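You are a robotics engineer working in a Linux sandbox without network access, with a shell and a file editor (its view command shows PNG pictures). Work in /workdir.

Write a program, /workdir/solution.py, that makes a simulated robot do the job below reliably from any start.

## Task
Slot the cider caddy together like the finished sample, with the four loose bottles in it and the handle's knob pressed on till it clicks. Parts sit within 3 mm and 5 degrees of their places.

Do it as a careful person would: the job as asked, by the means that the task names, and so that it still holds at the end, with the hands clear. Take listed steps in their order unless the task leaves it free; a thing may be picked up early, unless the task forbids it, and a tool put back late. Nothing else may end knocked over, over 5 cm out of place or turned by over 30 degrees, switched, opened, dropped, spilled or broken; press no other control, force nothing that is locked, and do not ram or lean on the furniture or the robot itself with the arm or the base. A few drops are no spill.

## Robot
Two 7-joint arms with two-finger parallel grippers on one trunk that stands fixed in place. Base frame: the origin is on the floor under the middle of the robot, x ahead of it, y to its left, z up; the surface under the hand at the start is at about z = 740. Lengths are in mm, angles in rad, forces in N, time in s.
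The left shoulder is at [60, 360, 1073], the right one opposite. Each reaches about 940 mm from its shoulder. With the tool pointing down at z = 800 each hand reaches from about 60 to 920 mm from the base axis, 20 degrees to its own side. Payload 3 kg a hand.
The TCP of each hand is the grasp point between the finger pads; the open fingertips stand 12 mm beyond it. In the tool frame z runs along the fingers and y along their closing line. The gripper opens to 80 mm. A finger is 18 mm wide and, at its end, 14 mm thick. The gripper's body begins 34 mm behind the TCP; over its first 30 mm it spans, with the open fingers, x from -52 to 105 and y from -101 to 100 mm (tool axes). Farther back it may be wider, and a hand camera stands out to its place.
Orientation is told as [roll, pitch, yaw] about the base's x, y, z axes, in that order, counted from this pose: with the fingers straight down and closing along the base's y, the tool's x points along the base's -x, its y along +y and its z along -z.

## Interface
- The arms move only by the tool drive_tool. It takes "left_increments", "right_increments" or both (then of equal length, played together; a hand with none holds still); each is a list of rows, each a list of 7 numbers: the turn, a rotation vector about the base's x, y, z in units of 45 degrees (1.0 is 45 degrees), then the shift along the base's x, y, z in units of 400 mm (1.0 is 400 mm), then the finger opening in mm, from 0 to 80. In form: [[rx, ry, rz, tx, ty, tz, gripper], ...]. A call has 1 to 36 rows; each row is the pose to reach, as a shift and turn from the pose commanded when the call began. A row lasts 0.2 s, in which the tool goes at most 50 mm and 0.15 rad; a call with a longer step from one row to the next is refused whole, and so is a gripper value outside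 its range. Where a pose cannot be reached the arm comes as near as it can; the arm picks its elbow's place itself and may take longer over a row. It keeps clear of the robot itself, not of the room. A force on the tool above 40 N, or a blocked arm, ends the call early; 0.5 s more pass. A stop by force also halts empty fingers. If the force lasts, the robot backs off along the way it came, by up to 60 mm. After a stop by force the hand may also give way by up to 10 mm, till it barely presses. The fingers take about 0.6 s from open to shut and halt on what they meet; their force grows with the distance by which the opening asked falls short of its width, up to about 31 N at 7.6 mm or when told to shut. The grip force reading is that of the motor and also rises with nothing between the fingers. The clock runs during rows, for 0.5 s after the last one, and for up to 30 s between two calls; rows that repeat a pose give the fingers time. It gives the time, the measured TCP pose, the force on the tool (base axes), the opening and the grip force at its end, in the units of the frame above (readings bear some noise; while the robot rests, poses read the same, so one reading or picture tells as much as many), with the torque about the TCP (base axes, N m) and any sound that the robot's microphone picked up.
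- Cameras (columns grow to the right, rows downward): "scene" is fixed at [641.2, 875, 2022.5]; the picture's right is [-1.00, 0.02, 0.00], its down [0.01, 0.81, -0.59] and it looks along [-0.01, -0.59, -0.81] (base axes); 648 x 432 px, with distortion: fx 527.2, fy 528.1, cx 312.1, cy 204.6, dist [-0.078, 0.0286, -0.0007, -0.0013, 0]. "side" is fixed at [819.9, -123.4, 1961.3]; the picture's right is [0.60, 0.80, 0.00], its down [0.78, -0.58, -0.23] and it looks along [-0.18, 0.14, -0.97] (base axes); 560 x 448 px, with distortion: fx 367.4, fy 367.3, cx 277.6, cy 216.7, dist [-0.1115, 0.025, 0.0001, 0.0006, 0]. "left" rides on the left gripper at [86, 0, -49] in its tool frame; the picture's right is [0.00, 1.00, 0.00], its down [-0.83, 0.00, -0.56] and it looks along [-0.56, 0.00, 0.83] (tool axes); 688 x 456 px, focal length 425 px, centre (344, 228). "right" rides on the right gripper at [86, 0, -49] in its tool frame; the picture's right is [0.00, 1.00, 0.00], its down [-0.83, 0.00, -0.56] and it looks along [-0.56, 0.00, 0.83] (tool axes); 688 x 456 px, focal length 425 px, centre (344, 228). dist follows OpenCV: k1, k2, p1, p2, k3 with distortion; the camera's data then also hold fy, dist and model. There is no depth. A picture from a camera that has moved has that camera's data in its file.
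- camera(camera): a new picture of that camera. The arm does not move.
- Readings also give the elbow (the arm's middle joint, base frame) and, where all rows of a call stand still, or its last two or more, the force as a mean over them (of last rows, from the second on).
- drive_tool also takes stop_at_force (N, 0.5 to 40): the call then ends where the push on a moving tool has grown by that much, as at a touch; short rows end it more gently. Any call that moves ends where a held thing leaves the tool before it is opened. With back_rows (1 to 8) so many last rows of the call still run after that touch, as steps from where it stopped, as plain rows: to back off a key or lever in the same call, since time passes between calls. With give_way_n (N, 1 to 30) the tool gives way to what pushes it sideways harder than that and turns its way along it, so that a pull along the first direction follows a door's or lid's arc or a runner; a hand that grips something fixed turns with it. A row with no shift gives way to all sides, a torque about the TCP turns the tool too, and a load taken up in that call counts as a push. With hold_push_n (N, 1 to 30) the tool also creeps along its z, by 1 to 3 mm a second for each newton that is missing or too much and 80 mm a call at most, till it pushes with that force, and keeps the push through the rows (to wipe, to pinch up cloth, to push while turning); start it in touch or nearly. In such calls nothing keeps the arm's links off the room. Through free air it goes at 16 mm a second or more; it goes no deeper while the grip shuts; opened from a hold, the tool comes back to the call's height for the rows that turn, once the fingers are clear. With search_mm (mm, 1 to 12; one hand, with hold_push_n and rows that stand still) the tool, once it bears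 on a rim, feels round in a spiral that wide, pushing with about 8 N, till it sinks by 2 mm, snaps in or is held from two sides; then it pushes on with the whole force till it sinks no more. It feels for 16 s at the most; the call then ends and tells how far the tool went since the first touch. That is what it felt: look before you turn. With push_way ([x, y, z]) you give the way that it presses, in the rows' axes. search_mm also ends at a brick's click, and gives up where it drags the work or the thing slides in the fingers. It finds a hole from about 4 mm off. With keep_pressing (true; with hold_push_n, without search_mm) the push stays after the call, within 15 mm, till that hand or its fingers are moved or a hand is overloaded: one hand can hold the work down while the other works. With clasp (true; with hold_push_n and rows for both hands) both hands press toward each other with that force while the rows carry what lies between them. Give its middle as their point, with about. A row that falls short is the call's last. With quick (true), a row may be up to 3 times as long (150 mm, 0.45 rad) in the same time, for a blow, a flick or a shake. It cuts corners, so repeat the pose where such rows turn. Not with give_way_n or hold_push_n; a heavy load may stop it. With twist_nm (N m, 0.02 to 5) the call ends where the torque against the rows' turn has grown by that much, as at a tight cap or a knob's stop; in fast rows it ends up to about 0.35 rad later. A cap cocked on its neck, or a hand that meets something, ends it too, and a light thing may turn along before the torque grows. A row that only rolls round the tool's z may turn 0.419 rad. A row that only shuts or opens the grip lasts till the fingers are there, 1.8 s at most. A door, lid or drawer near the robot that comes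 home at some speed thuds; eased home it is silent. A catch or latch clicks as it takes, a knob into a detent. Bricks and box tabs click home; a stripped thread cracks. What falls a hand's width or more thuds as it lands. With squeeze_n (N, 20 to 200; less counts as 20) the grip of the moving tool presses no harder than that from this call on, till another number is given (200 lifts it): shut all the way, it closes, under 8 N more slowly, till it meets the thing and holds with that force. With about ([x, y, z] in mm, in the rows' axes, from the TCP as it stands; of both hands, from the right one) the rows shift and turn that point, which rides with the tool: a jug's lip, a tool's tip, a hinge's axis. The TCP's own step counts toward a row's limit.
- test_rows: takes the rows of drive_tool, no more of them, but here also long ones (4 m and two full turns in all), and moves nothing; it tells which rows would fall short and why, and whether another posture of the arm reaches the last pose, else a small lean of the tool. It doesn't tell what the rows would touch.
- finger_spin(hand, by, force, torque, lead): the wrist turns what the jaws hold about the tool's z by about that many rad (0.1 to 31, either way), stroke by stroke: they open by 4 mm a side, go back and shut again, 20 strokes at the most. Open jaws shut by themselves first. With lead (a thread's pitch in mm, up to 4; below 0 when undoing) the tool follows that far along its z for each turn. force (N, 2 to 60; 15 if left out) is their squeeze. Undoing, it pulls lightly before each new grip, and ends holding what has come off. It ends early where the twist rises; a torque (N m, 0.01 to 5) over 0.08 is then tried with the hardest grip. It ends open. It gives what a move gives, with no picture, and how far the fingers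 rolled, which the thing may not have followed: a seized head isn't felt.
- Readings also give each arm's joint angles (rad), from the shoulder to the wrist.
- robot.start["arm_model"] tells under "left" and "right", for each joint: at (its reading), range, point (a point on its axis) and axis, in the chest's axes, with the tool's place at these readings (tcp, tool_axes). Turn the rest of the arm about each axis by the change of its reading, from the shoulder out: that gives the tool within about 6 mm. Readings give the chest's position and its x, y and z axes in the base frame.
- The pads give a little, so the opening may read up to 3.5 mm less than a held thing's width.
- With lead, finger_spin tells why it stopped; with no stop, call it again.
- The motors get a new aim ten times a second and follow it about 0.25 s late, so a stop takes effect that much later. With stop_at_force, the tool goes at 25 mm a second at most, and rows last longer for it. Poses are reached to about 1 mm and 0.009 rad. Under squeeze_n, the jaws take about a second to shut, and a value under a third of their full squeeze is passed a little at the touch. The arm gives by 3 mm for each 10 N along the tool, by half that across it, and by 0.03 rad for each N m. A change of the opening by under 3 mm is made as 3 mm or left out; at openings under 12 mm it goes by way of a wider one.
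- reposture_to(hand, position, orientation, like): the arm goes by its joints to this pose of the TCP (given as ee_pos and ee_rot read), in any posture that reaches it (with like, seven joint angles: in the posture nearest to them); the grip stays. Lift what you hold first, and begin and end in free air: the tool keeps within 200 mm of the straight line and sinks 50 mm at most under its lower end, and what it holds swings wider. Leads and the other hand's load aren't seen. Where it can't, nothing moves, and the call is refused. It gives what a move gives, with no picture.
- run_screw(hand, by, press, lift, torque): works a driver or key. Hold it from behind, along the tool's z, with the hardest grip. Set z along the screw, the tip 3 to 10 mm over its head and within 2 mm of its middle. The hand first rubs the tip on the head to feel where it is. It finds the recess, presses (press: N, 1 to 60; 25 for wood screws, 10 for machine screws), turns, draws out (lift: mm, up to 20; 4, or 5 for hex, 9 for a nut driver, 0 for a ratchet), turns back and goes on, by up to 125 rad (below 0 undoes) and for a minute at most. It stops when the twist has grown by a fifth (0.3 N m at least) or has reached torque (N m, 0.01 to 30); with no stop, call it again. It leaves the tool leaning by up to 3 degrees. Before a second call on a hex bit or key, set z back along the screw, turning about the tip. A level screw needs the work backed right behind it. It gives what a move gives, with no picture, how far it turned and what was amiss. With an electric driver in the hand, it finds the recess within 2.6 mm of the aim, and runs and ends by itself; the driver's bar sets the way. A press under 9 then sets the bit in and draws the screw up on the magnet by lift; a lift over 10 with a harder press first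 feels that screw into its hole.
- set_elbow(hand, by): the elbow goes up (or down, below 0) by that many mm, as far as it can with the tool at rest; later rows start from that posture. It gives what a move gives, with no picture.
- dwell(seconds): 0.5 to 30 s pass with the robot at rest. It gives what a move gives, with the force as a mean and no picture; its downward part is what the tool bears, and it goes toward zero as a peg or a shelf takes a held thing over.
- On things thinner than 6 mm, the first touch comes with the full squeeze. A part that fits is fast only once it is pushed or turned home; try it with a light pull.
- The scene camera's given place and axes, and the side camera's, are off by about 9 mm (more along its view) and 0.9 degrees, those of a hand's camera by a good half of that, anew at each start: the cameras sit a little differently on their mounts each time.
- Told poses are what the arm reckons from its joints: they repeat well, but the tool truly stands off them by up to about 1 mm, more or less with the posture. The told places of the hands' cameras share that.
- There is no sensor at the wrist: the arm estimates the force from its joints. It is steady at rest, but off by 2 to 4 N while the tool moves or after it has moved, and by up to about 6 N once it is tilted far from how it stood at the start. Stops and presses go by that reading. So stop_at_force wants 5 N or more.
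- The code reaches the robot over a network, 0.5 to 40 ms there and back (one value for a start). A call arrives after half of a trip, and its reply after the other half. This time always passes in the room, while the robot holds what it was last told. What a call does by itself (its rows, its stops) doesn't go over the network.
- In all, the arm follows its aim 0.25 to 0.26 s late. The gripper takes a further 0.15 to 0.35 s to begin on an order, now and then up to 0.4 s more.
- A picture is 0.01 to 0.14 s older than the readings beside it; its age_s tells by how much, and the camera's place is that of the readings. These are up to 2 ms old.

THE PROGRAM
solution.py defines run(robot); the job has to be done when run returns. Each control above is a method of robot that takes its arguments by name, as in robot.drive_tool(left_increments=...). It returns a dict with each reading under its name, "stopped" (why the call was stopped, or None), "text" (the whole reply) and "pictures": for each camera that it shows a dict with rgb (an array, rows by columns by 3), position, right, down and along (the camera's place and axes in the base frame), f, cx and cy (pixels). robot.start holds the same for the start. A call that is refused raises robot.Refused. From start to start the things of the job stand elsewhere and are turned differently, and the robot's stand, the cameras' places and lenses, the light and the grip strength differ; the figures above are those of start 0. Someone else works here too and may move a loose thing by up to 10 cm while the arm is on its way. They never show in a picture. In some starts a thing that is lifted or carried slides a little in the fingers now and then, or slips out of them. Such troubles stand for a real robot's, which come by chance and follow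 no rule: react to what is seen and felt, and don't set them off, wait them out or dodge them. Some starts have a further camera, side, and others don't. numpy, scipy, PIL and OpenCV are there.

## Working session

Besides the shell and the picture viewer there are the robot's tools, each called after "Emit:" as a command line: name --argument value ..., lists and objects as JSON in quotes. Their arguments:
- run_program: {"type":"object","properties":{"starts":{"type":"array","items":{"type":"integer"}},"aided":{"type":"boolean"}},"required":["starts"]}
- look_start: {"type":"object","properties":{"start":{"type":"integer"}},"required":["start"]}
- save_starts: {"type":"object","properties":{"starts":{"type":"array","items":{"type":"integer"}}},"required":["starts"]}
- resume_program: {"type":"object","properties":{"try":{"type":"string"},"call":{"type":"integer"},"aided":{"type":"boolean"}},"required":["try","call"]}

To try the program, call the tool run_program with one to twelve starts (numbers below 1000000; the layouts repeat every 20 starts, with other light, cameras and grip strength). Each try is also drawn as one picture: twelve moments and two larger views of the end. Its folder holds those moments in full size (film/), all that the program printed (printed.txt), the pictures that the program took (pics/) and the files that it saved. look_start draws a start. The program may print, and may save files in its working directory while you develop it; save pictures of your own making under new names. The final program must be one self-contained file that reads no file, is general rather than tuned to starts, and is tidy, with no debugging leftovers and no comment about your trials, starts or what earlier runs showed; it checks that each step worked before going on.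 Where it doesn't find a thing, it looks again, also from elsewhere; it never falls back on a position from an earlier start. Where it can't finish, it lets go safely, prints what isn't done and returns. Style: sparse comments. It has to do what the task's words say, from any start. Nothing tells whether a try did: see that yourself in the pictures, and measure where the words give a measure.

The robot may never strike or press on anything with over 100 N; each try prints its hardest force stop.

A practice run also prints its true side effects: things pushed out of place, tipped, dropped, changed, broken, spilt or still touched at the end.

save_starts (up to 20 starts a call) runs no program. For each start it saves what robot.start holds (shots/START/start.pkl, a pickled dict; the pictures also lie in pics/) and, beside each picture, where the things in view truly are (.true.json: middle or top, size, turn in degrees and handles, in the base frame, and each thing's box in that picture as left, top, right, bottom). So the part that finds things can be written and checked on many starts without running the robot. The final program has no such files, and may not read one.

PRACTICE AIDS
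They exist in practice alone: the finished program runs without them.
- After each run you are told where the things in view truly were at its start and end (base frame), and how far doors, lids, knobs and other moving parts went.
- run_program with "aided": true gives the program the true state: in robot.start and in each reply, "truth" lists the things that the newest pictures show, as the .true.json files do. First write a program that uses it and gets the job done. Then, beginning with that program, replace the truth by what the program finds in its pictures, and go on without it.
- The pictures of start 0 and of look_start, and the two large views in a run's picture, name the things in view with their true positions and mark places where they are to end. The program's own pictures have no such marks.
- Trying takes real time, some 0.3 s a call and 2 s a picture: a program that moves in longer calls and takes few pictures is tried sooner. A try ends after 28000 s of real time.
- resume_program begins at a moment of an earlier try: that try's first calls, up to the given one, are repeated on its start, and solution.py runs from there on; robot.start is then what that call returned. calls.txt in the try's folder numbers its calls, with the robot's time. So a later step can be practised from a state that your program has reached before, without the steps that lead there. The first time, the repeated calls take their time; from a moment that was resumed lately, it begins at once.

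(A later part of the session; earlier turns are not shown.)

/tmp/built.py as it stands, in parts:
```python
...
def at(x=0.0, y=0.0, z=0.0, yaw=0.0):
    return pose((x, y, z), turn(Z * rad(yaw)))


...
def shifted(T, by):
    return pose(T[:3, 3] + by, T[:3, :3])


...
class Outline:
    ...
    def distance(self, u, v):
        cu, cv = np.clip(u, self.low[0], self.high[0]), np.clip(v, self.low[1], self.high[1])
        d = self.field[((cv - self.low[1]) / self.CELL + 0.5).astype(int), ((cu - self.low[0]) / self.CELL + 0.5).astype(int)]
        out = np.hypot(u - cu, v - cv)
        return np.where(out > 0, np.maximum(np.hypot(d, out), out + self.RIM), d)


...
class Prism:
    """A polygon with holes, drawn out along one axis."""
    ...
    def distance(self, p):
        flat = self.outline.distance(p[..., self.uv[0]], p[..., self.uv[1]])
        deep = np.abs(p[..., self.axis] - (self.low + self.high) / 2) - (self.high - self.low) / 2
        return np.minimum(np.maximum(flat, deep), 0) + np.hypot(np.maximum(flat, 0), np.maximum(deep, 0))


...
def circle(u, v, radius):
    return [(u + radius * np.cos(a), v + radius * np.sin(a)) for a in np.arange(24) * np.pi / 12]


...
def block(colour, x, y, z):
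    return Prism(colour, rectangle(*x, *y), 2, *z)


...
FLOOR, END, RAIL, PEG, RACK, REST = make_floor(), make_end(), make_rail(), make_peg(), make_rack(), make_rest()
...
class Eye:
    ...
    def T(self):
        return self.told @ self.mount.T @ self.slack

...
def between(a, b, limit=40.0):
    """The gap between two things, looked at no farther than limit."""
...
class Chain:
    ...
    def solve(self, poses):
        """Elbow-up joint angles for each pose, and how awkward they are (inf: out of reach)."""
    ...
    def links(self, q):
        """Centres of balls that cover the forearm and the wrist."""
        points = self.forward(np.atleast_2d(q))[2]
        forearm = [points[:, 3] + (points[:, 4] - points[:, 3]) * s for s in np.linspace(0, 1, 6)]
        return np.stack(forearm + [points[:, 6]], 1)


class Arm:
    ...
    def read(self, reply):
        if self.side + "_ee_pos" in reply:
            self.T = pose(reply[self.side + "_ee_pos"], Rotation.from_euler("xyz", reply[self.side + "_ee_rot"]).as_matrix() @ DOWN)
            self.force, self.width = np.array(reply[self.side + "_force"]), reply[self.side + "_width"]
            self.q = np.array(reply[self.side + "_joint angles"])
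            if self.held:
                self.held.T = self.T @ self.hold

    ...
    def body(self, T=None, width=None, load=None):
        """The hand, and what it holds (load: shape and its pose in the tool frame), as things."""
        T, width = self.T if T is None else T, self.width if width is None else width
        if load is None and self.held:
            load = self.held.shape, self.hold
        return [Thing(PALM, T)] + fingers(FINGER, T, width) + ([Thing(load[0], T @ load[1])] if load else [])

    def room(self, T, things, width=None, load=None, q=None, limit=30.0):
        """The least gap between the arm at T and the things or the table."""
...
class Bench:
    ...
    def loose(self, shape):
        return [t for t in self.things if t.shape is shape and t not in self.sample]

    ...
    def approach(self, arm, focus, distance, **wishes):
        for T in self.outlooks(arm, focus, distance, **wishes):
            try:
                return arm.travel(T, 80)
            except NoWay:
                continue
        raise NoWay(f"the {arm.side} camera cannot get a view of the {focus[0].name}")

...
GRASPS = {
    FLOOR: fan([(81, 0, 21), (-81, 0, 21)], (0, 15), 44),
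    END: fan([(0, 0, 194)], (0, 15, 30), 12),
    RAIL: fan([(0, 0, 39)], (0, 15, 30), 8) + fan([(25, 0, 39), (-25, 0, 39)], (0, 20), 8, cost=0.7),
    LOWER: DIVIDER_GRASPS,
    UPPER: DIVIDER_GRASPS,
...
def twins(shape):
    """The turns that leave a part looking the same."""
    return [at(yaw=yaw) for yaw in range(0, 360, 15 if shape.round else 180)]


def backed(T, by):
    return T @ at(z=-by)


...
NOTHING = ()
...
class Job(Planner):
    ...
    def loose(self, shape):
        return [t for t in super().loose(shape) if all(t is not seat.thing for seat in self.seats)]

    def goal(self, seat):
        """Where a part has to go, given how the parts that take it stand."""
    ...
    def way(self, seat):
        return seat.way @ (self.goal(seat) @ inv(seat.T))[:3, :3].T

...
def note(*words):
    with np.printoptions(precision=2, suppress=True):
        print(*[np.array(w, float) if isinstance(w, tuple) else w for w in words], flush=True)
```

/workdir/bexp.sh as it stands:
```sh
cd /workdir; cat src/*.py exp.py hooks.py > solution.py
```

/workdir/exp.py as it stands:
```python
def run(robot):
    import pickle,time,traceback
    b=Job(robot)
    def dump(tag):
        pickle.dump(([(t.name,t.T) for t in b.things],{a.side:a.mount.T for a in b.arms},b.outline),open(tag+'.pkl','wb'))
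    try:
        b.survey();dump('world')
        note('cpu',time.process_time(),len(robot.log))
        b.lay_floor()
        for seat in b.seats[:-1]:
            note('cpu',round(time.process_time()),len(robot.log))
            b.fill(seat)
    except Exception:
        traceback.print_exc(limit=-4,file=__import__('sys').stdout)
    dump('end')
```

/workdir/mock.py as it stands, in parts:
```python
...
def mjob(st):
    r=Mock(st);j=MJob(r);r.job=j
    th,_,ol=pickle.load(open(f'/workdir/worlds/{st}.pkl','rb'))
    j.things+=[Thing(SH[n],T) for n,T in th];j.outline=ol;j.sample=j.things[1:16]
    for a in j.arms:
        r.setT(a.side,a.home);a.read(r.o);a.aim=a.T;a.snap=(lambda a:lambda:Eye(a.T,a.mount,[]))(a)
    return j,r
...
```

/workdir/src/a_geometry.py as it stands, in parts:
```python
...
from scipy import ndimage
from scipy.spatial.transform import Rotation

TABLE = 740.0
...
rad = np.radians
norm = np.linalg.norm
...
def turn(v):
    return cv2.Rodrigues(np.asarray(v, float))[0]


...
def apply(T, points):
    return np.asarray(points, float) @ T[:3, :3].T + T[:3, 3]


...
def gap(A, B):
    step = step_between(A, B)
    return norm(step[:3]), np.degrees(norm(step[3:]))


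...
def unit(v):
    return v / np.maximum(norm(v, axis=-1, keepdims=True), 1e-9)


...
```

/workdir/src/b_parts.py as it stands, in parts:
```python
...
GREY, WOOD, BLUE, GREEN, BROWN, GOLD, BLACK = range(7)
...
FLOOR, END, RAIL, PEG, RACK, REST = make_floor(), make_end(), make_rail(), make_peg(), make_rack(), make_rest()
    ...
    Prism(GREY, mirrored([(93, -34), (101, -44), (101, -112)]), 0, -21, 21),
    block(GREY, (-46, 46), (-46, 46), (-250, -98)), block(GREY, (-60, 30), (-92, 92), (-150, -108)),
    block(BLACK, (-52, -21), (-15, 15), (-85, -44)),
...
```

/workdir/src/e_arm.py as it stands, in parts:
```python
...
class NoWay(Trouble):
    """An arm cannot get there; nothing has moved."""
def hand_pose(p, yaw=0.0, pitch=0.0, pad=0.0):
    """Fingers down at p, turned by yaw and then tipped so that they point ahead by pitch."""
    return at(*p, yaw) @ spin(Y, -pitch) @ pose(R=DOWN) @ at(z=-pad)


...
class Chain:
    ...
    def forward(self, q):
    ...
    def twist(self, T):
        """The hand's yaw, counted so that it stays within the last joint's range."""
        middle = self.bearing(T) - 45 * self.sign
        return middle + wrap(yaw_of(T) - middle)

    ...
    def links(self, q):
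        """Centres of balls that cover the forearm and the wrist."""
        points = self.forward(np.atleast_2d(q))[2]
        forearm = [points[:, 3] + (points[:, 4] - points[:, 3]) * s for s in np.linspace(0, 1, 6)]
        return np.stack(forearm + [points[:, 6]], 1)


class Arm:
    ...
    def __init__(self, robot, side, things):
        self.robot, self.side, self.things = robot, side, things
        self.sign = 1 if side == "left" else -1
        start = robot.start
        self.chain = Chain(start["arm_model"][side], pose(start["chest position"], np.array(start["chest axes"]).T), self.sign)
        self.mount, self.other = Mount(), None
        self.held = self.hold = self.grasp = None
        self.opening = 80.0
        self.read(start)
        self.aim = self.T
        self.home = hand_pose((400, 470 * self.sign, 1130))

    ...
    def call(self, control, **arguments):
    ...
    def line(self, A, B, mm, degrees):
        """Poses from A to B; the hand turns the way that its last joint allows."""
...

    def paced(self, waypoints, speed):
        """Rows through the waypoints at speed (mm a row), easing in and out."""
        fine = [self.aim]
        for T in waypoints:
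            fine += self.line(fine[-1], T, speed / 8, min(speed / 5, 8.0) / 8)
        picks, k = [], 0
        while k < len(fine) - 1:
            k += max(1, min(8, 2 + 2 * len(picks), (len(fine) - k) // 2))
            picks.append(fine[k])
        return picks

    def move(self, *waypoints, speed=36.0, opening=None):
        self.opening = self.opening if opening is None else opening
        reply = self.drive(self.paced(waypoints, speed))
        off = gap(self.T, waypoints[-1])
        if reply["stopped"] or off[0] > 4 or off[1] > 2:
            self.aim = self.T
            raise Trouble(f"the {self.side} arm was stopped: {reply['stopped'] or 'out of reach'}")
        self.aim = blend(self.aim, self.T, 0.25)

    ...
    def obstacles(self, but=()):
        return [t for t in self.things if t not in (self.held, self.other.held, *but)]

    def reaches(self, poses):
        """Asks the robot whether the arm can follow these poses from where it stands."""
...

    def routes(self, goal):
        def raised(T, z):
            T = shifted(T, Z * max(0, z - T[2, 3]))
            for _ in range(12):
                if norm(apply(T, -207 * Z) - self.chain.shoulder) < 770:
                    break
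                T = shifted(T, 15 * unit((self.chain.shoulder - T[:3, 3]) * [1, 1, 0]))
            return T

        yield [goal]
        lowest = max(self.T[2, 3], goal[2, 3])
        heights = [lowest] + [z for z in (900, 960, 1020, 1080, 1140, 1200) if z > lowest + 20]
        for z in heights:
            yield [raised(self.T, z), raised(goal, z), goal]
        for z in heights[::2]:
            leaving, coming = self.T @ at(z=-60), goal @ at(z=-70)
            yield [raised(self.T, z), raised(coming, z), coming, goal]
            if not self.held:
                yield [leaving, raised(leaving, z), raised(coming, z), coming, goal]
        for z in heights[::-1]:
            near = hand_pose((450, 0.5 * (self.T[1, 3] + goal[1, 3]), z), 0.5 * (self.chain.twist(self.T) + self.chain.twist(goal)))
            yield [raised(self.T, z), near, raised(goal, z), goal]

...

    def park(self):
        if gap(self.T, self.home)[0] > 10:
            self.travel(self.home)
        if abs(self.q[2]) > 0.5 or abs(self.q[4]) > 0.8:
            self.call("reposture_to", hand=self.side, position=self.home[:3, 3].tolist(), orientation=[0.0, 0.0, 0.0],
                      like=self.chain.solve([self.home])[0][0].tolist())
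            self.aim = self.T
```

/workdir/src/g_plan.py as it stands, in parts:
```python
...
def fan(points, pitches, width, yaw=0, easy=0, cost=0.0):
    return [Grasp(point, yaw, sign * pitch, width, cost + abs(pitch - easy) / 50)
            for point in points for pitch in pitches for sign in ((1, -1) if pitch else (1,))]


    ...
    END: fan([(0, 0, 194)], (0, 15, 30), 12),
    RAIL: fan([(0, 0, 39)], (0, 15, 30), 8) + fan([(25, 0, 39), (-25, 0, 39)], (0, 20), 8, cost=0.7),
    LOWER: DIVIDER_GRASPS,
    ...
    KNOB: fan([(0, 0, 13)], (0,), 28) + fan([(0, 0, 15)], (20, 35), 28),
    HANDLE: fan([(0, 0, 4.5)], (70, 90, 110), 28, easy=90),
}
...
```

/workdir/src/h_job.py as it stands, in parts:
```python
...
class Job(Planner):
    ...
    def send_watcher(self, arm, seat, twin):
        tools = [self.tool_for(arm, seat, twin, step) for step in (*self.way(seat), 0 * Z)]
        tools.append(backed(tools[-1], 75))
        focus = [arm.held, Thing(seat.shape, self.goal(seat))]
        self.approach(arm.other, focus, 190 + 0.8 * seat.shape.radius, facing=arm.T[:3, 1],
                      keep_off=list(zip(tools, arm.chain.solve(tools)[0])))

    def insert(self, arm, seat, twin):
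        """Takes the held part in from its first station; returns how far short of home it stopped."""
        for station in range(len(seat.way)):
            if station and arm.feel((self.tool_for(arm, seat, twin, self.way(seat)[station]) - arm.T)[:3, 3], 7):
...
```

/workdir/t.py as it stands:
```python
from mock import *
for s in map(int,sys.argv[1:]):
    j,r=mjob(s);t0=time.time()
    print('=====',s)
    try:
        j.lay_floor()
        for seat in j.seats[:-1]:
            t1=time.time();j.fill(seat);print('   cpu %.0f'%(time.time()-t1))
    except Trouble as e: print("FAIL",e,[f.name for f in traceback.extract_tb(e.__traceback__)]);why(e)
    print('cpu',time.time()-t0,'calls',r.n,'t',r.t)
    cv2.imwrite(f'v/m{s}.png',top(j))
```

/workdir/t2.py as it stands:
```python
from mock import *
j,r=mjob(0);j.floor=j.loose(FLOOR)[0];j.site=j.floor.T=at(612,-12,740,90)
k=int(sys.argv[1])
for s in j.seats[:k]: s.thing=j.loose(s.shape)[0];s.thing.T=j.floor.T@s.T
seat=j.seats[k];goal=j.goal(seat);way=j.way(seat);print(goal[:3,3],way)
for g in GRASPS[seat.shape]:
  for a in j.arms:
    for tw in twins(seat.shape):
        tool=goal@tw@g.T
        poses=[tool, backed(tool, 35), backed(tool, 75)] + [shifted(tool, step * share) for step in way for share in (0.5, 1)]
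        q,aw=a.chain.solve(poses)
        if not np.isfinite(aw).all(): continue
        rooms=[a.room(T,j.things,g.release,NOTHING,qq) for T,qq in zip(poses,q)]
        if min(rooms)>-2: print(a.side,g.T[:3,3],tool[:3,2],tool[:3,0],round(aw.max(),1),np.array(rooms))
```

```bash
cd /workdir && cat >> t2.py <<'E'
for g in GRASPS[seat.shape]:
    a=j.left
    for tw in twins(seat.shape):
        tool=goal@tw@g.T
        print(g.T[:3,3],tool[:3,2],[(part.name,t.name,round(between(part,t,5),1)) for part in a.body(tool,g.release) for t in j.things if between(part,t,5)<3])
E
python3 t2.py 6 | head -30
```

```text
[542.8 -12.  790. ] [[-14.   0.  74.]
 [  0.   0.  56.]]
[ 0.  0. 43.] [ 0.  0. -1.] [('finger', 'upper divider', np.float64(-2.4))]
[ 0.  0. 43.] [ 0.  0. -1.] [('finger', 'upper divider', np.float64(-2.4))]
[-1.04  0.   42.86] [ 0.    0.26 -0.97] [('palm', 'end', np.float64(-3.6)), ('finger', 'upper divider', np.float64(-3.5))]
[-1.04  0.   42.86] [-0.   -0.26 -0.97] [('palm', 'end', np.float64(-3.1)), ('finger', 'upper divider', np.float64(-1.5))]
[ 1.04  0.   42.86] [-0.   -0.26 -0.97] [('palm', 'end', np.float64(-3.1)), ('finger', 'upper divider', np.float64(-1.5))]
[ 1.04  0.   42.86] [ 0.    0.26 -0.97] [('palm', 'end', np.float64(-3.6)), ('finger', 'upper divider', np.float64(-3.5))]
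[-2.    0.   42.46] [ 0.    0.5  -0.87] [('palm', 'end', np.float64(-4.6)), ('finger', 'upper divider', np.float64(-1.4))]
[-2.    0.   42.46] [-0.   -0.5  -0.87] [('palm', 'end', np.float64(-4.7)), ('finger', 'upper divider', np.float64(-3.9))]
[ 2.    0.   42.46] [-0.   -0.5  -0.87] [('palm', 'end', np.float64(-4.7)), ('finger', 'upper divider', np.float64(-3.9))]
[ 2.    0.   42.46] [ 0.    0.5  -0.87] [('palm', 'end', np.float64(-4.6)), ('finger', 'upper divider', np.float64(-1.4))]
[25.  0. 43.] [ 0.  0. -1.] [('palm', 'end', np.float64(-1.3))]
[25.  0. 43.] [ 0.  0. -1.] [('palm', 'end', np.float64(-1.3))]
[23.63  0.   42.76] [ 0.    0.34 -0.94] [('palm', 'end', np.float64(-5.6))]
[23.63  0.   42.76] [-0.   -0.34 -0.94] [('palm', 'end', np.float64(-5.6))]
[26.37  0.   42.76] [-0.   -0.34 -0.94] [('palm', 'end', np.float64(-4.7))]
[26.37  0.   42.76] [ 0.    0.34 -0.94] [('palm', 'end', np.float64(-4.9))]
[-25.   0.  43.] [ 0.  0. -1.] [('palm', 'end', np.float64(1.3))]
[-25.   0.  43.] [ 0.  0. -1.] [('palm', 'end', np.float64(1.3))]
[-26.37   0.    42.76] [ 0.    0.34 -0.94] [('palm', 'end', np.float64(-4.7))]
[-26.37   0.    42.76] [-0.   -0.34 -0.94] [('palm', 'end', np.float64(-4.9))]
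[-23.63   0.    42.76] [-0.   -0.34 -0.94] [('palm', 'end', np.float64(-3.4))]
[-23.63   0.    42.76] [ 0.    0.34 -0.94] [('palm', 'end', np.float64(-3.4))]
```

```bash
cd /workdir && python3 - <<'E'
p='src/g_plan.py';s=open(p).read()
s=s.replace("    RAIL: fan([(0, 0, 39)], (0, 15, 30), 8) + fan([(25, 0, 39), (-25, 0, 39)], (0, 20), 8, cost=0.7),","    RAIL: fan([(19, 0, 44), (-19, 0, 44)], (0, 8, 20), 8),")
open(p,'w').write(s)
p='src/b_parts.py';s=open(p).read()
s=s.replace("block(GREY, (-46, 46), (-46, 46), (-250, -98))","Prism(GREY, circle(0, 0, 47)[::2], 2, -250, -98)")
open(p,'w').write(s)
E
python3 t2.py 6 | head -8;python3 t2.py 8 | head -12; python3 t.py 0 2>&1 | grep -v -E "^(grip|touch|pushed|placed)" | tail -n +15
```

```text
[542.8 -12.  790. ] [[-14.   0.  74.]
 [  0.   0.  56.]]
left [18.44  0.   47.96] [-0.   -0.14 -0.99] [ 0.    0.99 -0.14] 0.0 [ 0.25 14.05 26.47 15.71 30.    9.97 18.01]
right [18.44  0.   47.96] [ 0.    0.14 -0.99] [-0.   -0.99 -0.14] 0.0 [ 0.25 14.05 26.45 15.73 30.    9.99 18.03]
left [-18.44   0.    47.96] [ 0.    0.14 -0.99] [0.   0.99 0.14] 0.0 [ 4.85 14.24 26.38 15.81 30.   10.07 18.1 ]
right [-18.44   0.    47.96] [-0.   -0.14 -0.99] [-0.   -0.99  0.14] 0.0 [ 4.82 14.27 26.4  15.79 30.   10.05 18.08]
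[19.  0. 48.] [ 0.  0. -1.] []
[19.  0. 48.] [ 0.  0. -1.] []
[577.2  22.8 768. ] [[ 0.  0. 96.]
 [ 0.  0. 80.]]
left [  0.   0. 126.] [ 0.  0. -1.] [ 0.71 -0.71  0.  ] 1.3 [-0.01 -0.65 14.7   0.74 30.    0.74 19.7 ]
left [  0.   0. 126.] [ 0.  0. -1.] [ 0.97 -0.26  0.  ] 0.0 [-0.1  -0.93 14.72  0.   30.   -0.93 19.7 ]
left [  0.   0. 126.] [ 0.  0. -1.] [0.97 0.26 0.  ] 0.0 [-1.    4.55 23.15  9.81 30.    6.53 24.25]
left [  0.   0. 126.] [ 0.  0. -1.] [-0.71  0.71  0.  ] 0.0 [ 0.   -0.65 14.7   0.74 30.    0.74 19.7 ]
left [  0.   0. 126.] [ 0.  0. -1.] [-0.97 -0.26  0.  ] 0.0 [-0.31  4.55 23.15  9.81 30.    6.53 24.25]
right [  0.   0. 126.] [ 0.  0. -1.] [ 0.71 -0.71  0.  ] 0.0 [-0.01 -0.65 14.7   0.74 30.    0.74 19.7 ]
right [  0.   0. 126.] [ 0.  0. -1.] [ 0.97 -0.26  0.  ] 0.0 [-0.1  -0.93 14.72  0.   30.   -0.93 19.7 ]
right [  0.   0. 126.] [ 0.  0. -1.] [0.97 0.26 0.  ] 0.0 [-1.    4.55 23.15  9.81 30.    6.53 24.25]
right [  0.   0. 126.] [ 0.  0. -1.] [-0.71  0.71  0.  ] 0.2 [ 0.   -0.65 14.7   0.74 30.    0.74 19.7 ]
right [  0.   0. 126.] [ 0.  0. -1.] [-0.97 -0.26  0.  ] 0.0 [-0.31  4.55 23.15  9.81 30.    6.53 24.25]
   cpu 7
FAIL no way to move the peg ['<module>', 'fill', 'shift']
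cpu 33.015846729278564 calls 183 t 330.39999999999975Traceback (most recent call last):
  File "/workdir/t2.py", line 19, in <module>
    print(g.T[:3,3],tool[:3,2],[(part.name,t.name,round(between(part,t,5),1)) for part in a.body(tool,g.release) for t in j.things if between(part,t,5)<3])
    ~~~~~^^^^^^^^^^^^^^^^^^^^^^^^^^^^^^^^^^^^^^^^^^^^^^^^^^^^^^^^^^^^^^^^^^^^^^^^^^^^^^^^^^^^^^^^^^^^^^^^^^^^^^^^^^^^^^^^^^^^^^^^^^^^^^^^^^^^^^^^^^^^^^^^^^
BrokenPipeError: [Errno 32] Broken pipe
```

```bash
cd /workdir && cat > t3.py <<'E'
from mock import *
j,r=mjob(0);j.floor=j.loose(FLOOR)[0];j.site=j.floor.T=at(612,-12,740,90)
k=int(sys.argv[1])
for s in j.seats[:k]: s.thing=j.loose(s.shape)[0];s.thing.T=j.floor.T@s.T
seat=j.seats[k];goal=j.goal(seat);way=j.way(seat);print(goal[:3,3],way)
g=GRASPS[seat.shape][0];a=j.left
for tw in (at(),at(yaw=180)):
    tool=goal@tw@g.T
    poses=[tool, backed(tool, 35), backed(tool, 75)] + [shifted(tool, step * share) for step in way for share in (0.5, 1)]
    q,aw=a.chain.solve(poses);print(tool[:3,0],aw)
    for T in poses: print([(part.name,t.name,round(between(part,t,12),1)) for part in a.body(T,g.release) for t in j.things if between(part,t,12)<12])
E
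python3 t3.py 6; python3 t3.py 8
```

```text
[542.8 -12.  790. ] [[-14.   0.  74.]
 [  0.   0.  56.]]
[-0. -1.  0.] [inf inf inf inf inf inf inf]
[('palm', 'end', np.float64(3.7)), ('palm', 'end', np.float64(5.4)), ('finger', 'upper divider', np.float64(5.5))]
[]
[]
[]
[]
[]
[]
[0. 1. 0.] [0. 0. 0. 0. 0. 0. 0.]
[('palm', 'end', np.float64(5.4)), ('palm', 'end', np.float64(3.7)), ('finger', 'upper divider', np.float64(5.5))]
[]
[]
[]
[]
[]
[]
[577.2  22.8 768. ] [[ 0.  0. 96.]
 [ 0.  0. 80.]]
[-0. -1.  0.] [inf inf inf inf inf inf inf]
[('palm', 'end', np.float64(2.7)), ('palm', 'end', np.float64(5.8))]
[]
[]
[]
[]
[]
[]
[0. 1. 0.] [0. 0. 0. 0. 0. 0. 0.]
[('palm', 'end', np.float64(10.5))]
[]
[]
[]
[]
[]
[]
```

```bash
cd /workdir && cat >> t3.py <<'E'
print([a.room(T,j.things,g.release,NOTHING,qq) for T,qq in zip(poses,q)])
T=poses[0]
print([(part.name,t.name,round(between(part,t,30),1)) for part in a.body(T,g.release) for t in j.things if between(part,t,30)<10])
b=a.chain.links(q[0])[0];print(b,[(t.name,t.distance(b).min()) for t in j.things if t.distance(b).min()<90])
E
python3 t3.py 6 | tail -12
```

```text
[]
[]
[]
[np.float64(-6.054653050338331), np.float64(1.327905336593389), np.float64(20.04883342946117), np.float64(6.467952386089863), np.float64(26.56600271023097), np.float64(-0.1377662121153378), np.float64(9.261213806190682)]
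[('palm', 'end', np.float64(5.4)), ('palm', 'end', np.float64(3.7)), ('finger', 'upper divider', np.float64(5.5))]
[[ 242.36  212.26 1300.13]
 [ 288.76  174.66 1249.1 ]
 [ 335.17  137.06 1198.06]
 [ 381.57   99.46 1147.03]
 [ 427.98   61.86 1095.99]
 [ 474.38   24.26 1044.96]
 [ 542.8   -31.07  938.  ]] [('end', np.float64(65.94534694966167))]
```

```bash
cd /workdir && python3 - <<'E'
p='src/e_arm.py';s=open(p).read()
s=s.replace("""        points = self.forward(np.atleast_2d(q))[2]
""","""        R, p, points, _ = self.forward(np.atleast_2d(q))
""").replace("forearm + [points[:, 6]]","forearm + [p - 215 * R[:, :, 2]]")
open(p,'w').write(s)
E
(python3 t.py 0 1 2 3 4 > /tmp/a.txt 2>&1 & python3 t.py 5 6 7 8 9 > /tmp/b.txt 2>&1; wait); cat /tmp/a.txt /tmp/b.txt | grep -v -E "^(grip|touch|pushed|placed|   cpu)" | awk '/^fill/{printf "%s:%s:%s ",substr($2,1,3),substr($3=="divider"?$4:$3,1,1),($3=="divider"?$5:$4);next}{print}' | cut -c1-220
```

```text
===== 0
site [612. -24. 740.] 90.0 False ['knob', 'bottle']
shift knob [ 552. -416.  740.] -2.1678107239193194 right 4.992836414003721
shift bottle [ 552. -560.  740.] 2.046158568278657 right 1.4259847547371176
low:l:3.5 upp:r:3.9 end:l:0.6 end:r:0.6 shift peg [504. 124. 740.] -160.00000000000003 right 1.8842822111584319
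peg:l:4.7 shift peg [ 492. -368.  740.] 0.0 right 3.1874433790963206
peg:r:4.4 FAIL the left camera cannot get a view of the peg ['<module>', 'fill', 'send_watcher', 'approach']
cpu 26.536341190338135 calls 210 t 373.9999999999997
===== 1
site [600. 132. 740.] 80.0 False ['peg']
shift peg [ 492. -260.  740.] 83.40362416565314 right 1.7270975132662427
low:l:3.3 upp:l:4.2 end:l:0.7 end:r:0.6 peg:l:5.8 FAIL no clear way for the left arm ['<module>', 'fill', 'travel']
[ 484.64 -259.15  827.19] [ 0.6  -0.07 -0.8 ] [619.85 244.57 832.19] [-0.1  -0.59 -0.8 ] -6.596375834346858 -99.99999999999997
[array([ 485., -259.,  832.]), array([620., 245., 832.]), array([620., 245., 832.])] ................................
30 30 30 30 30 29 23 14 14 14 15 15 6 -5 -5 -5 -5 -5 -4 -5 -5 0 -5 -5 -2 -5 -5 -5 -5 0 16 16
apart 60
[array([ 485., -259.,  960.]), array([627., 286., 960.]), array([627., 286., 888.]), array([620., 245., 832.])] .................................................
30 30 30 30 30 30 30 30 30 30 30 30 30 30 30 30 30 30 30 30 30 30 30 30 25 12 1 -4 -5 8 25 22 27 22 8 -4 -4 7 25 30 30 30 30 30 30 30 30 29 16
apart 51.673213158213116
[array([ 485., -259.,  960.]), array([450.,  -7., 960.]), array([620., 245., 960.]), array([620., 245., 832.])] .................................................
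30 30 30 30 30 30 30 30 30 30 30 30 30 30 30 30 30 30 30 30 30 30 30 30 30 30 30 30 30 30 30 30 30 30 30 22 6 -5 -5 3 19 19 19 19 19 19 19 19 16
apart 51.673213158213116
cpu 18.032406091690063 calls 135 t 233.89999999999995
===== 2
site [612.  60. 740.] 70.0 False ['peg']
shift peg [576. 436. 740.] 127.05297835466963 left 1.3111510546035774
low:l:3.1 upp:r:4.1 end:l:1.0 end:r:0.8 shift peg [576. 436. 740.] 180.0 left 2.109060834579447
peg:l:4.2 FAIL the right camera cannot get a view of the peg ['<module>', 'fill', 'send_watcher', 'approach']
cpu 16.769495487213135 calls 151 t 265.09999999999985
===== 3
site [564.   0. 740.] 90.0 False ['peg']
shift peg [612. 472. 740.] -7.105520952485799 left 1.1469000947084929
low:l:3.0 upp:r:3.7 end:l:0.6 end:r:0.5 peg:l:4.4 shift peg [ 492. -524.  740.] 0.0 right 2.8872199489478545
peg:r:4.5 rai:r:2.2 rai:l:2.2 bot:l:1.0 bot:l:1.2 bot:r:0.9 bot:r:0.8 FAIL no way to move the handle ['<module>', 'fill', 'shift']
cpu 44.10883593559265 calls 320 t 590.7000000000002
===== 4
site [552.  36. 740.] 90.0 False ['peg']
shift peg [ 504. -368.  740.] 71.85009305478344 right 2.6232848848591663
low:l:3.2 upp:r:3.6 end:l:0.6 end:r:0.5 peg:l:6.4 FAIL no clear way for the left arm ['<module>', 'fill', 'travel']
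[ 496.81 -365.64  827.06] [ 0.61 -0.2  -0.77] [552.   150.47 832.06] [-0.   -0.64 -0.77] -18.14990694521657 -90.00000000000004
[array([ 497., -366.,  832.]), array([552., 150., 832.]), array([552., 150., 832.])] ................................
30 30 30 30 30 30 19 15 14 14 15 12 -4 -4 -5 -5 -5 -5 -5 -4 -5 -4 -5 -5 0 -5 -4 -5 -5 0 16 16
apart 60
[array([ 497., -366.,  960.]), array([552., 195., 960.]), array([552., 195., 886.]), array([552., 150., 832.])] ..................................................
30 30 30 30 30 30 30 30 30 30 30 30 30 30 30 30 30 30 30 30 30 30 30 30 27 13 1 -4 -3 13 16 18 27 21 6 -4 -5 10 28 30 30 30 30 30 30 30 30 30 30 16
apart -14.466426372449703
[array([ 497., -366.,  960.]), array([ 450., -108.,  960.]), array([552., 150., 960.]), array([552., 150., 832.])] ................................................
30 30 30 30 30 30 30 30 30 30 30 30 30 30 30 30 30 30 30 30 30 30 30 30 30 30 30 27 25 28 30 30 30 30 19 4 -5 -4 3 19 19 19 19 19 19 19 19 16
apart -14.466426372449703
cpu 17.543346643447876 calls 138 t 249.19999999999993
===== 5
site [588. -60. 740.] 80.0 False []
low:l:3.1 upp:r:3.8 end:l:0.5 end:r:0.6 shift peg [552. 172. 740.] 180.0 right 1.8914645638505978
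peg:l:5.5 FAIL the right camera cannot get a view of the peg ['<module>', 'fill', 'send_watcher', 'approach']
cpu 24.806005239486694 calls 138 t 245.29999999999984
===== 6
site [600.  60. 740.] 80.0 False ['peg']
shift peg [ 600. -416.  740.] 28.929449471848375 right 1.2478162489025222
low:l:6.1 FAIL the right camera cannot get a view of the lower divider ['<module>', 'fill', 'send_watcher', 'approach']
cpu 4.805452346801758 calls 43 t 77.40000000000002
===== 7
site [564. -36. 740.] 100.0 False ['knob']
shift knob [ 492. -476.  740.] -1.582164664961335 right 8.419730868240439
low:l:3.5 upp:r:3.7 end:l:0.6 end:r:0.6 peg:l:7.8 FAIL no clear way for the left arm ['<module>', 'fill', 'travel']
[ 432.39 -365.65  827.54] [ 0.6   0.06 -0.8 ] [544.15  76.57 832.19] [ 0.1  -0.59 -0.8 ] 5.724052526028757 -80.00000000000006
[array([ 426., -352.,  832.]), array([544.,  77., 832.]), array([544.,  77., 832.])] ............................
27 30 30 26 22 19 16 15 15 15 20 17 9 -3 -4 -5 -3 -4 -4 -4 -5 -5 -5 -5 -5 2 17 17
apart 60
[array([ 426., -352.,  960.]), array([537., 118., 960.]), array([537., 118., 888.]), array([544.,  77., 832.])] ............................................
27 30 30 30 30 30 30 30 30 30 30 30 30 30 30 30 30 30 30 30 30 30 30 30 30 30 30 30 19 9 0 -3 11 27 30 30 30 30 30 30 30 30 29 17
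apart 2.75
[array([ 426., -352.,  960.]), array([ 450., -145.,  960.]), array([544.,  77., 960.]), array([544.,  77., 832.])] ...........................................
27 30 30 30 30 30 30 30 30 30 30 30 30 30 30 30 30 30 30 30 30 30 30 30 30 30 30 30 27 17 6 -3 -5 5 19 19 19 19 19 19 19 19 17
apart 2.75
cpu 21.382315635681152 calls 138 t 251.59999999999985
===== 8
site [660.  84. 740.] 90.0 False []
low:l:3.3 upp:r:3.8 end:l:0.7 end:r:0.6 peg:l:5.8 FAIL the right camera cannot get a view of the peg ['<module>', 'fill', 'send_watcher', 'approach']
cpu 12.802889823913574 calls 121 t 210.89999999999992
===== 9
site [576.  96. 740.] 130.0 False ['peg']
shift peg [696. 484. 740.] 40.72348527836917 left 1.7130951366600442
low:l:3.0 upp:r:3.8 end:r:0.7 end:l:0.8 shift peg [468. 556. 740.] 180.0 left 2.479475865707151
peg:l:6.0 FAIL no room to put the peg in ['<module>', 'fill']
cpu 20.202903270721436 calls 158 t 277.19999999999976
```

```bash
cd /workdir && python3 - <<'E'
p='src/e_arm.py';s=open(p).read()
a=s.index("    def routes(self");b=s.index("    def park(self")
s=s[:a]+'''    def stepping_stones(self, goal):
        """Poses by way of which the hand may get from where it is to the goal."""
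        stones, heights = [], (900, 950, 1000, 1060, 1120, 1190)
        for end in (self.T, goal):
            inward = unit((self.chain.shoulder - end[:3, 3]) * [1, 1, 0])
            for T in (end, end @ at(z=-70)):
                stones += [T] + [shifted(T, Z * (z - T[2, 3])) for z in heights if z > T[2, 3] + 20]
            stones += [hand_pose(end[:3, 3] * [1, 1, 0] + inward * by + Z * z, self.chain.twist(end)) for by in (0, 120) for z in heights[2::2]]
        for share, x, z in itertools.product((0.25, 0.75), (420, 600), heights[3::2]):
            y, yaw = (1 - share) * np.array([self.T[1, 3], self.chain.twist(self.T)]) + share * np.array([goal[1, 3], self.chain.twist(goal)])
            stones.append(hand_pose((x, y, z), yaw))
        return [T for T in stones if T is not self.T and T is not goal]

    def route(self, goal, width, narrow):
        """Waypoints to the goal; narrow (mm) is how far from its ends the way may stay as tight as they are."""
        things = self.obstacles()
        nodes = [self.T, goal] + self.stepping_stones(goal)
        q, awkward = self.chain.solve(nodes)
        ends = [(T, self.room(T, things, width, q=joints), self.apart(T, joints, width)) for T, joints in zip(nodes[:2], q)]

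        def clear(T, joints):
            extra = [0.11 * max(0, np.dot(gap(T, end), (1, 2.5)) - narrow) - 2 for end, _, _ in ends]
            room, apart = (min(wish, *(end[k] + e for end, e in zip(ends, extra))) for k, wish in ((1, 22), (2, 45)))
            return self.room(T, things, width, q=joints, limit=room + 1) >= room and self.apart(T, joints, width) >= apart

        def passable(A, B):
            path = self.line(A, B, 18, 7)
            q, awkward = self.chain.solve(path)
            return np.isfinite(awkward[2 * (A is self.T):]).all() and all(clear(path[k], q[k]) for k in np.argsort([T[2, 3] for T in path]))

        if not np.isfinite(awkward[1]):
            return None
        nodes = nodes[:2] + [T for T, joints, a in zip(nodes[2:], q[2:], awkward[2:]) if np.isfinite(a) and clear(T, joints)]
        points, yaws = np.array([T[:3, 3] for T in nodes]), np.array([self.chain.twist(T) for T in nodes])
        leans = np.array([turn(-Z * rad(yaw)) @ T[:3, 2] for T, yaw in zip(nodes, yaws)])
        lowest = np.array([min(apply(part.T, part.shape.hull)[:, 2].min() for part in self.body(T, width)) for T in nodes])
        ways = points[:, None] - points
        cost = (60 + norm(ways, axis=2) + np.abs(yaws[:, None] - yaws) + 250 * norm(leans[:, None] - leans, axis=2)
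                + 4 * norm(ways[..., :2], axis=2) * (np.minimum(lowest[:, None], lowest) < TABLE + 145))
        checked = set()
        for _ in range(120):
            previous, chain = dijkstra(cost, indices=0, return_predecessors=True)[1], [1]
            while chain[0] > 0:
                chain.insert(0, previous[chain[0]])
            if chain[0] < 0:
                break
            legs = list(zip(chain, chain[1:]))
            for leg in legs:
                if leg not in checked and not passable(nodes[leg[0]], nodes[leg[1]]):
                    cost[leg] = np.inf
                    break
                checked.add(leg)
            else:
                if self.reaches([T for i, j in legs for T in self.line(nodes[i], nodes[j], 18, 7)]):
                    return [nodes[k] for k in chain[1:]]
                cost[max(legs, key=lambda leg: cost[leg])] = np.inf
                self.misses += 1
                if self.misses % 6 == 0:
                    break

    def travel(self, goal, opening=None):
        """Goes to a pose in free air by a clear way."""
        width = self.width if self.held or opening is None else max(self.width, opening)
        for narrow in (0, 110):
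            route = self.route(goal, width, narrow)
            if route:
                return self.move(*route, speed=30 if self.held else 44, opening=opening)
            self.call("set_elbow", hand=self.side, by=150)
            self.aim = self.T
        raise NoWay(f"no clear way for the {self.side} arm")

'''+s[b:]
s=s.replace('''                self.misses += 1
                if self.misses % 6 == 0:
                    break
''','''                refusals += 1
                if refusals > 5:
                    break
''').replace("        checked = set()\n","        checked, refusals = set(), 0\n")
a=s.index("    def paced(self");b=s.index("    def move(self")
s=s[:a]+'''    def paced(self, waypoints, speed):
        """Rows through the waypoints at speed (mm a row), easing in and out of each."""
        picks = []
        for A, B in zip((self.aim, *waypoints), waypoints):
            fine, k, stride = self.line(A, B, speed / 8, min(speed / 5, 8.0) / 8), -1, 0
            while k < len(fine) - 1:
                stride = max(1, min(8, stride + 2, (len(fine) - k) // 2))
                k += stride
                picks.append(fine[k])
        return picks

'''+s[b:]
s=s.replace("hand_pose((400, 470 * self.sign, 1130))","hand_pose((360, 530 * self.sign, 1130))")
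open(p,'w').write(s)
p='src/a_geometry.py';s=open(p).read()
s=s.replace("from scipy.spatial","from scipy.sparse.csgraph import dijkstra\nfrom scipy.spatial")
open(p,'w').write(s)
p='src/h_job.py';s=open(p).read()
s=s.replace('''        self.approach(arm.other, focus, 190 + 0.8 * seat.shape.radius, facing=arm.T[:3, 1],
                      keep_off=list(zip(tools, arm.chain.solve(tools)[0])))
''','''        try:
            self.approach(arm.other, focus, 190 + 0.8 * seat.shape.radius, facing=arm.T[:3, 1],
                          keep_off=list(zip(tools, arm.chain.solve(tools)[0])))
        except NoWay:
            note("no watcher")
''')
open(p,'w').write(s)
E
python3 t2.py 12 | head -20
```

```text
[612.   82.3 920. ] [[  0. 195.   0.]
 [  0. 180.   0.]
 [  0.  37.   0.]]
left [-3.76  0.    5.87] [-0.24  0.34 -0.91] [0.09 0.94 0.33] 0.1 [-0.42  4.74 30.   30.   30.   30.   30.    3.58  4.24]
left [-3.76  0.    5.87] [-0.    0.34 -0.94] [0.   0.94 0.34] 0.0 [-0.25  5.67 30.   30.   30.   30.   30.    6.25  6.35]
left [-3.76  0.    5.87] [ 0.24  0.34 -0.91] [-0.09  0.94  0.33] 0.0 [-0.25  4.74 30.   30.   30.   30.   30.    3.98  4.73]
left [-3.76  0.    5.87] [ 0.47  0.34 -0.81] [-0.17  0.94  0.3 ] 0.0 [-0.25  6.26 30.   30.   30.   30.   30.    3.08  3.49]
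left [-3.76  0.    5.87] [ 0.66  0.34 -0.66] [-0.24  0.94  0.24] 0.5 [-0.25  3.91 30.   30.   30.   30.   30.    3.58  3.87]
left [-3.76  0.    5.87] [ 0.81  0.34 -0.47] [-0.3   0.94  0.17] 1.0 [-0.25 -0.25 30.   30.   30.   30.   30.    4.37  4.62]
right [3.76 0.   5.87] [ 0.24  0.34 -0.91] [ 0.09 -0.94 -0.33] 0.5 [-0.42  4.74 30.   -0.25 30.   -0.26 30.    3.58 16.17]
left [-4.   0.   4.5] [-0.5   0.   -0.87] [ 0.  1. -0.] 0.9 [ 2.    9.39 30.   30.   30.   30.   30.   15.17 18.52]
left [-4.   0.   4.5] [-0.26  0.   -0.97] [ 0.  1. -0.] 0.0 [ 2.    9.74 30.   30.   30.   30.   30.   15.47 20.21]
left [-4.   0.   4.5] [-0.  0. -1.] [0. 1. 0.] 0.0 [ 2.    8.55 30.   30.   30.   30.   30.   18.1  25.7 ]
left [-4.   0.   4.5] [ 0.26 -0.   -0.97] [ 0.  1. -0.] 0.6 [ 2.    9.23 30.   30.   30.   30.   30.   16.01 20.18]
left [-4.   0.   4.5] [ 0.5  -0.   -0.87] [ 0.  1. -0.] 2.3 [ 2.    9.76 30.   30.   30.   30.   30.   15.28 19.63]
right [-4.   0.   4.5] [ 0.71 -0.   -0.71] [ 0.  1. -0.] 1.2 [ 2.    8.22 30.   30.   30.   30.   30.   15.78 20.18]
right [-4.   0.   4.5] [ 0.87 -0.   -0.5 ] [ 0.  1. -0.] 0.5 [ 2.    5.01 30.   30.   30.   30.   30.   16.52 19.48]
left [4.  0.  4.5] [-0.5   0.   -0.87] [-0. -1.  0.] 2.8 [ 2.    9.39 30.   24.67 30.   19.3  30.   15.28 26.43]
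left [4.  0.  4.5] [-0.26  0.   -0.97] [-0. -1.  0.] 1.9 [ 2.    9.74 30.   24.84 30.   19.51 30.   16.01 26.58]
right [4.  0.  4.5] [ 0.5  -0.   -0.87] [-0. -1.  0.] 1.1 [ 2.    9.76 30.   24.61 30.   19.22 30.   15.17 26.37]Traceback (most recent call last):
  File "/workdir/t2.py", line 19, in <module>
    print(g.T[:3,3],tool[:3,2],[(part.name,t.name,round(between(part,t,5),1)) for part in a.body(tool,g.release) for t in j.things if between(part,t,5)<3])
    ~~~~~^^^^^^^^^^^^^^^^^^^^^^^^^^^^^^^^^^^^^^^^^^^^^^^^^^^^^^^^^^^^^^^^^^^^^^^^^^^^^^^^^^^^^^^^^^^^^^^^^^^^^^^^^^^^^^^^^^^^^^^^^^^^^^^^^^^^^^^^^^^^^^^^^^
BrokenPipeError: [Errno 32] Broken pipe
```

```bash
cd /workdir && sed -i 's/HANDLE: fan(\[(0, 0, 4.5)\], (70, 90, 110), 28, easy=90)/HANDLE: fan([(0, 0, 3.2)], (90,), 28, easy=90)/' src/g_plan.py && cat > sum.sh <<'E'
grep -v -E "^(grip|touch|pushed|placed|   cpu)" | awk '/^fill/{printf "%s:%s:%s ",substr($2,1,3),substr($3=="divider"?$4:$3,1,1),($3=="divider"?$5:$4);next}/^shift/{printf "[>%s %s %s %.1f] ",$2,$4,$(NF-1),$NF;next}/^no watcher/{printf "(nw) ";next}/^=====/{printf "\n#%s ",$2;next}/^site/{printf "%s ",$0;next}{print}' | cut -c1-420
E
sed -i 's/;why(e)//' t.py; (python3 t.py 0 1 2 3 4 5 6 7 8 9 > /tmp/a.txt 2>&1 & python3 t.py 10 11 12 13 14 15 16 17 18 19 > /tmp/b.txt 2>&1; wait); cat /tmp/a.txt /tmp/b.txt | sh sum.sh
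```

```text
Still running in the background as job /tmp/bash_jobs.1000/1975156c9cd8 (pid 3050).
```

```bash
cd /workdir && sleep 60; cat /tmp/a.txt /tmp/b.txt | sh sum.sh
```

```text
#0 site [612. -24. 740.] 90.0 False ['knob', 'bottle'] [>knob 552. right 5.0] [>bottle 552. right 1.4] low:l:3.5 upp:r:3.9 end:l:0.6 end:r:0.6 [>peg 124. right 1.9] peg:l:4.7 [>peg 492. right 3.2] peg:r:4.4 (nw) rai:l:2.2 rai:r:2.3 bot:l:1.0 bot:l:1.3 bot:r:1.1 bot:r:1.0 han:l:3.7 cpu 76.45928120613098 calls 381 t 749.000000000001

#1 site [600. 132. 740.] 80.0 False ['peg'] [>peg 492. right 1.7] low:l:3.3 upp:l:4.2 end:l:0.7 end:r:0.6 peg:l:5.8 (nw) [>peg 528. right 1.7] peg:r:4.5 rai:r:2.1 rai:l:2.4 bot:l:1.2 bot:l:1.7 bot:r:1.0 bot:l:3.3 han:l:6.1 cpu 59.33276391029358 calls 344 t 687.1000000000005

#2 site [612.  60. 740.] 70.0 False ['peg'] [>peg 436. left 1.3] low:l:3.1 upp:r:4.1 end:l:1.0 end:r:0.8 [>peg 436. left 2.1] peg:l:4.2 (nw) [>peg 540. right 2.5] peg:r:5.5 rai:r:2.2 rai:l:2.5 bot:l:0.8 bot:l:0.8 bot:r:1.0 bot:r:1.0 han:l:5.0 cpu 67.06653547286987 calls 357 t 704.1000000000007

#3 site [564.   0. 740.] 90.0 False ['peg'] [>peg 472. left 1.1] low:l:3.0 upp:r:3.7 end:l:0.6 end:r:0.5 peg:l:4.4 [>peg 492. right 2.9] peg:r:4.5 rai:r:2.2 rai:l:2.2 bot:l:1.0 bot:l:1.2 bot:r:0.9 bot:r:0.8 han:l:5.1 cpu 63.63505554199219 calls 347 t 685.7000000000005

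#4 site [552.  36. 740.] 90.0 False ['peg'] [>peg 504. right 2.6] low:l:3.2 upp:r:3.6 end:l:0.6 end:r:0.5 peg:l:6.4 [>peg 504. right 1.8] peg:r:4.9 rai:r:2.1 rai:l:2.3 bot:l:1.0 bot:l:0.9 bot:r:1.0 bot:r:1.5 han:l:5.8 cpu 64.43253540992737 calls 353 t 707.6000000000007

#5 site [588. -60. 740.] 80.0 False [] low:l:3.1 upp:r:3.8 end:l:0.5 end:r:0.6 [>peg 172. right 1.9] peg:l:5.5 (nw) peg:r:4.5 (nw) rai:l:2.2 rai:r:2.2 bot:l:1.0 bot:l:1.1 bot:r:1.0 bot:l:1.6 han:l:5.1 cpu 70.61627388000488 calls 330 t 655.5000000000003

#6 site [600.  60. 740.] 80.0 False ['peg'] [>peg 600. right 1.2] low:l:6.1 (nw) upp:r:3.9 end:l:0.6 end:r:0.6 [>peg 256. left 1.3] peg:l:3.8 (nw) peg:r:4.5 (nw) rai:r:2.1 rai:l:2.4 bot:l:0.8 bot:l:1.1 bot:r:0.9 bot:l:1.8 han:l:5.2 cpu 65.36556816101074 calls 336 t 665.7000000000005

#7 site [564. -36. 740.] 100.0 False ['knob'] [>knob 492. right 8.4] low:l:3.5 upp:r:3.7 end:l:0.6 end:r:0.6 peg:l:7.8 (nw) [>peg 564. right 4.1] peg:r:4.4 (nw) rai:l:2.2 rai:r:2.5 bot:l:0.9 bot:l:0.9 bot:r:1.0 bot:r:1.6 han:r:5.2 cpu 70.06180191040039 calls 346 t 702.6000000000007

#8 site [660.  84. 740.] 90.0 False [] low:l:3.3 upp:r:3.8 end:l:0.7 end:r:0.6 peg:l:5.8 (nw) FAIL no way to move the peg ['<module>', 'fill', 'shift']
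cpu 24.858652114868164 calls 129 t 239.09999999999985

#9 site [576.  96. 740.] 130.0 False ['peg'] [>peg 484. left 1.7] low:l:3.0 upp:r:3.8 end:r:0.7 end:l:0.8 [>peg 556. left 2.5] peg:l:6.0 FAIL no room to put the peg in ['<module>', 'fill']
cpu 27.579514265060425 calls 160 t 301.1999999999997

#10 site [612. -84. 740.] 80.0 False [] low:l:3.7 upp:r:4.0 end:l:0.6 end:r:0.6 [>peg 76. left 2.6] peg:l:4.4 (nw) [>peg 456. right 6.5] peg:r:5.6 (nw) rai:l:2.2 rai:r:2.5 bot:l:1.0 bot:l:1.5 bot:r:0.9 bot:r:0.8 han:l:5.0 cpu 71.31435513496399 calls 344 t 681.3000000000008

#11 site [600. 132. 740.] 90.0 False ['peg'] [>peg 528. right 1.7] low:l:3.0 upp:l:4.0 end:l:0.7 end:r:0.6 peg:l:8.2 (nw) [>peg 528. right 1.7] peg:r:5.6 rai:r:2.2 rai:l:2.2 bot:l:1.0 bot:l:1.0 bot:r:1.0 bot:r:1.1 han:l:6.7 cpu 60.54781103134155 calls 343 t 671.8000000000012

#12 site [636.  12. 740.] 70.0 False [] low:l:3.3 upp:r:3.7 end:l:0.5 end:r:0.6 [>peg 448. left 3.1] peg:l:5.3 (nw) [>peg 588. right 1.5] peg:r:4.6 rai:r:2.1 rai:l:2.6 bot:r:1.0 bot:l:1.0 bot:l:1.8 bot:l:2.4 han:l:5.3 cpu 63.55268621444702 calls 343 t 685.1000000000006

#13 site [612.   0. 740.] 90.0 False [] low:l:2.9 upp:r:4.2 end:l:0.5 end:r:0.4 [>peg 124. right 3.2] peg:l:4.8 peg:r:8.3 rai:l:2.2 rai:r:2.5 bot:l:0.9 bot:l:0.9 bot:r:1.1 bot:r:1.0 han:l:5.1 cpu 67.31153750419617 calls 338 t 660.8000000000006

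#14 site [588.  24. 740.] 90.0 False [] low:l:3.0 upp:r:3.9 end:l:0.6 end:r:0.5 [>peg 508. left 1.8] peg:l:4.3 peg:r:4.5 rai:r:2.2 rai:l:2.3 bot:l:1.2 bot:r:1.5 bot:r:1.2 bot:l:1.5 han:l:6.3 cpu 54.55549716949463 calls 334 t 665.2000000000002

#15 site [660. -36. 740.] 90.0 False ['bottle'] [>bottle 376. left 0.6] low:l:3.5 upp:r:4.0 end:l:0.5 end:r:0.8 FAIL no room to put the peg in ['<module>', 'fill']
cpu 16.980551958084106 calls 129 t 249.19999999999985

#16 site [648.   0. 740.] 100.0 False [] low:l:3.0 upp:r:3.5 end:l:0.6 end:r:0.8 [>peg 508. left 2.0] peg:l:4.4 (nw) peg:r:5.1 (nw) rai:r:2.2 rai:l:2.2 bot:l:0.9 bot:l:0.8 bot:r:1.1 bot:r:1.2 han:l:5.1 cpu 61.76728010177612 calls 321 t 628.5000000000002

#17 site [564.   0. 740.] 90.0 False [] FAIL no way to move the lower divider ['<module>', 'fill', 'shift']
cpu 13.785505533218384 calls 16 t 31.6

#18 site [588. 120. 740.] 100.0 False ['knob'] [>knob 492. right 5.2] low:l:2.6 upp:r:3.8 end:l:0.5 end:r:0.7 [>peg 556. left 2.7] peg:l:4.6 (nw) [>peg 456. right 2.8] peg:r:5.3 rai:l:2.1 rai:r:3.4 bot:l:0.9 bot:l:1.0 bot:r:1.2 bot:r:1.1 han:l:6.3 cpu 67.56785345077515 calls 367 t 729.0000000000008

#19 site [600.   0. 740.] 90.0 False [] low:l:6.1 upp:r:4.3 end:r:0.6 end:l:1.1 peg:l:5.6 [>peg 540. left 3.8] peg:r:5.1 rai:l:2.5 rai:r:2.6 bot:r:1.1 bot:l:1.1 bot:r:0.7 bot:l:1.7 han:l:4.5 cpu 58.94205403327942 calls 340 t 682.0000000000008
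```

```bash
cd /workdir && sh bexp.sh
```

```text
(no output)
```

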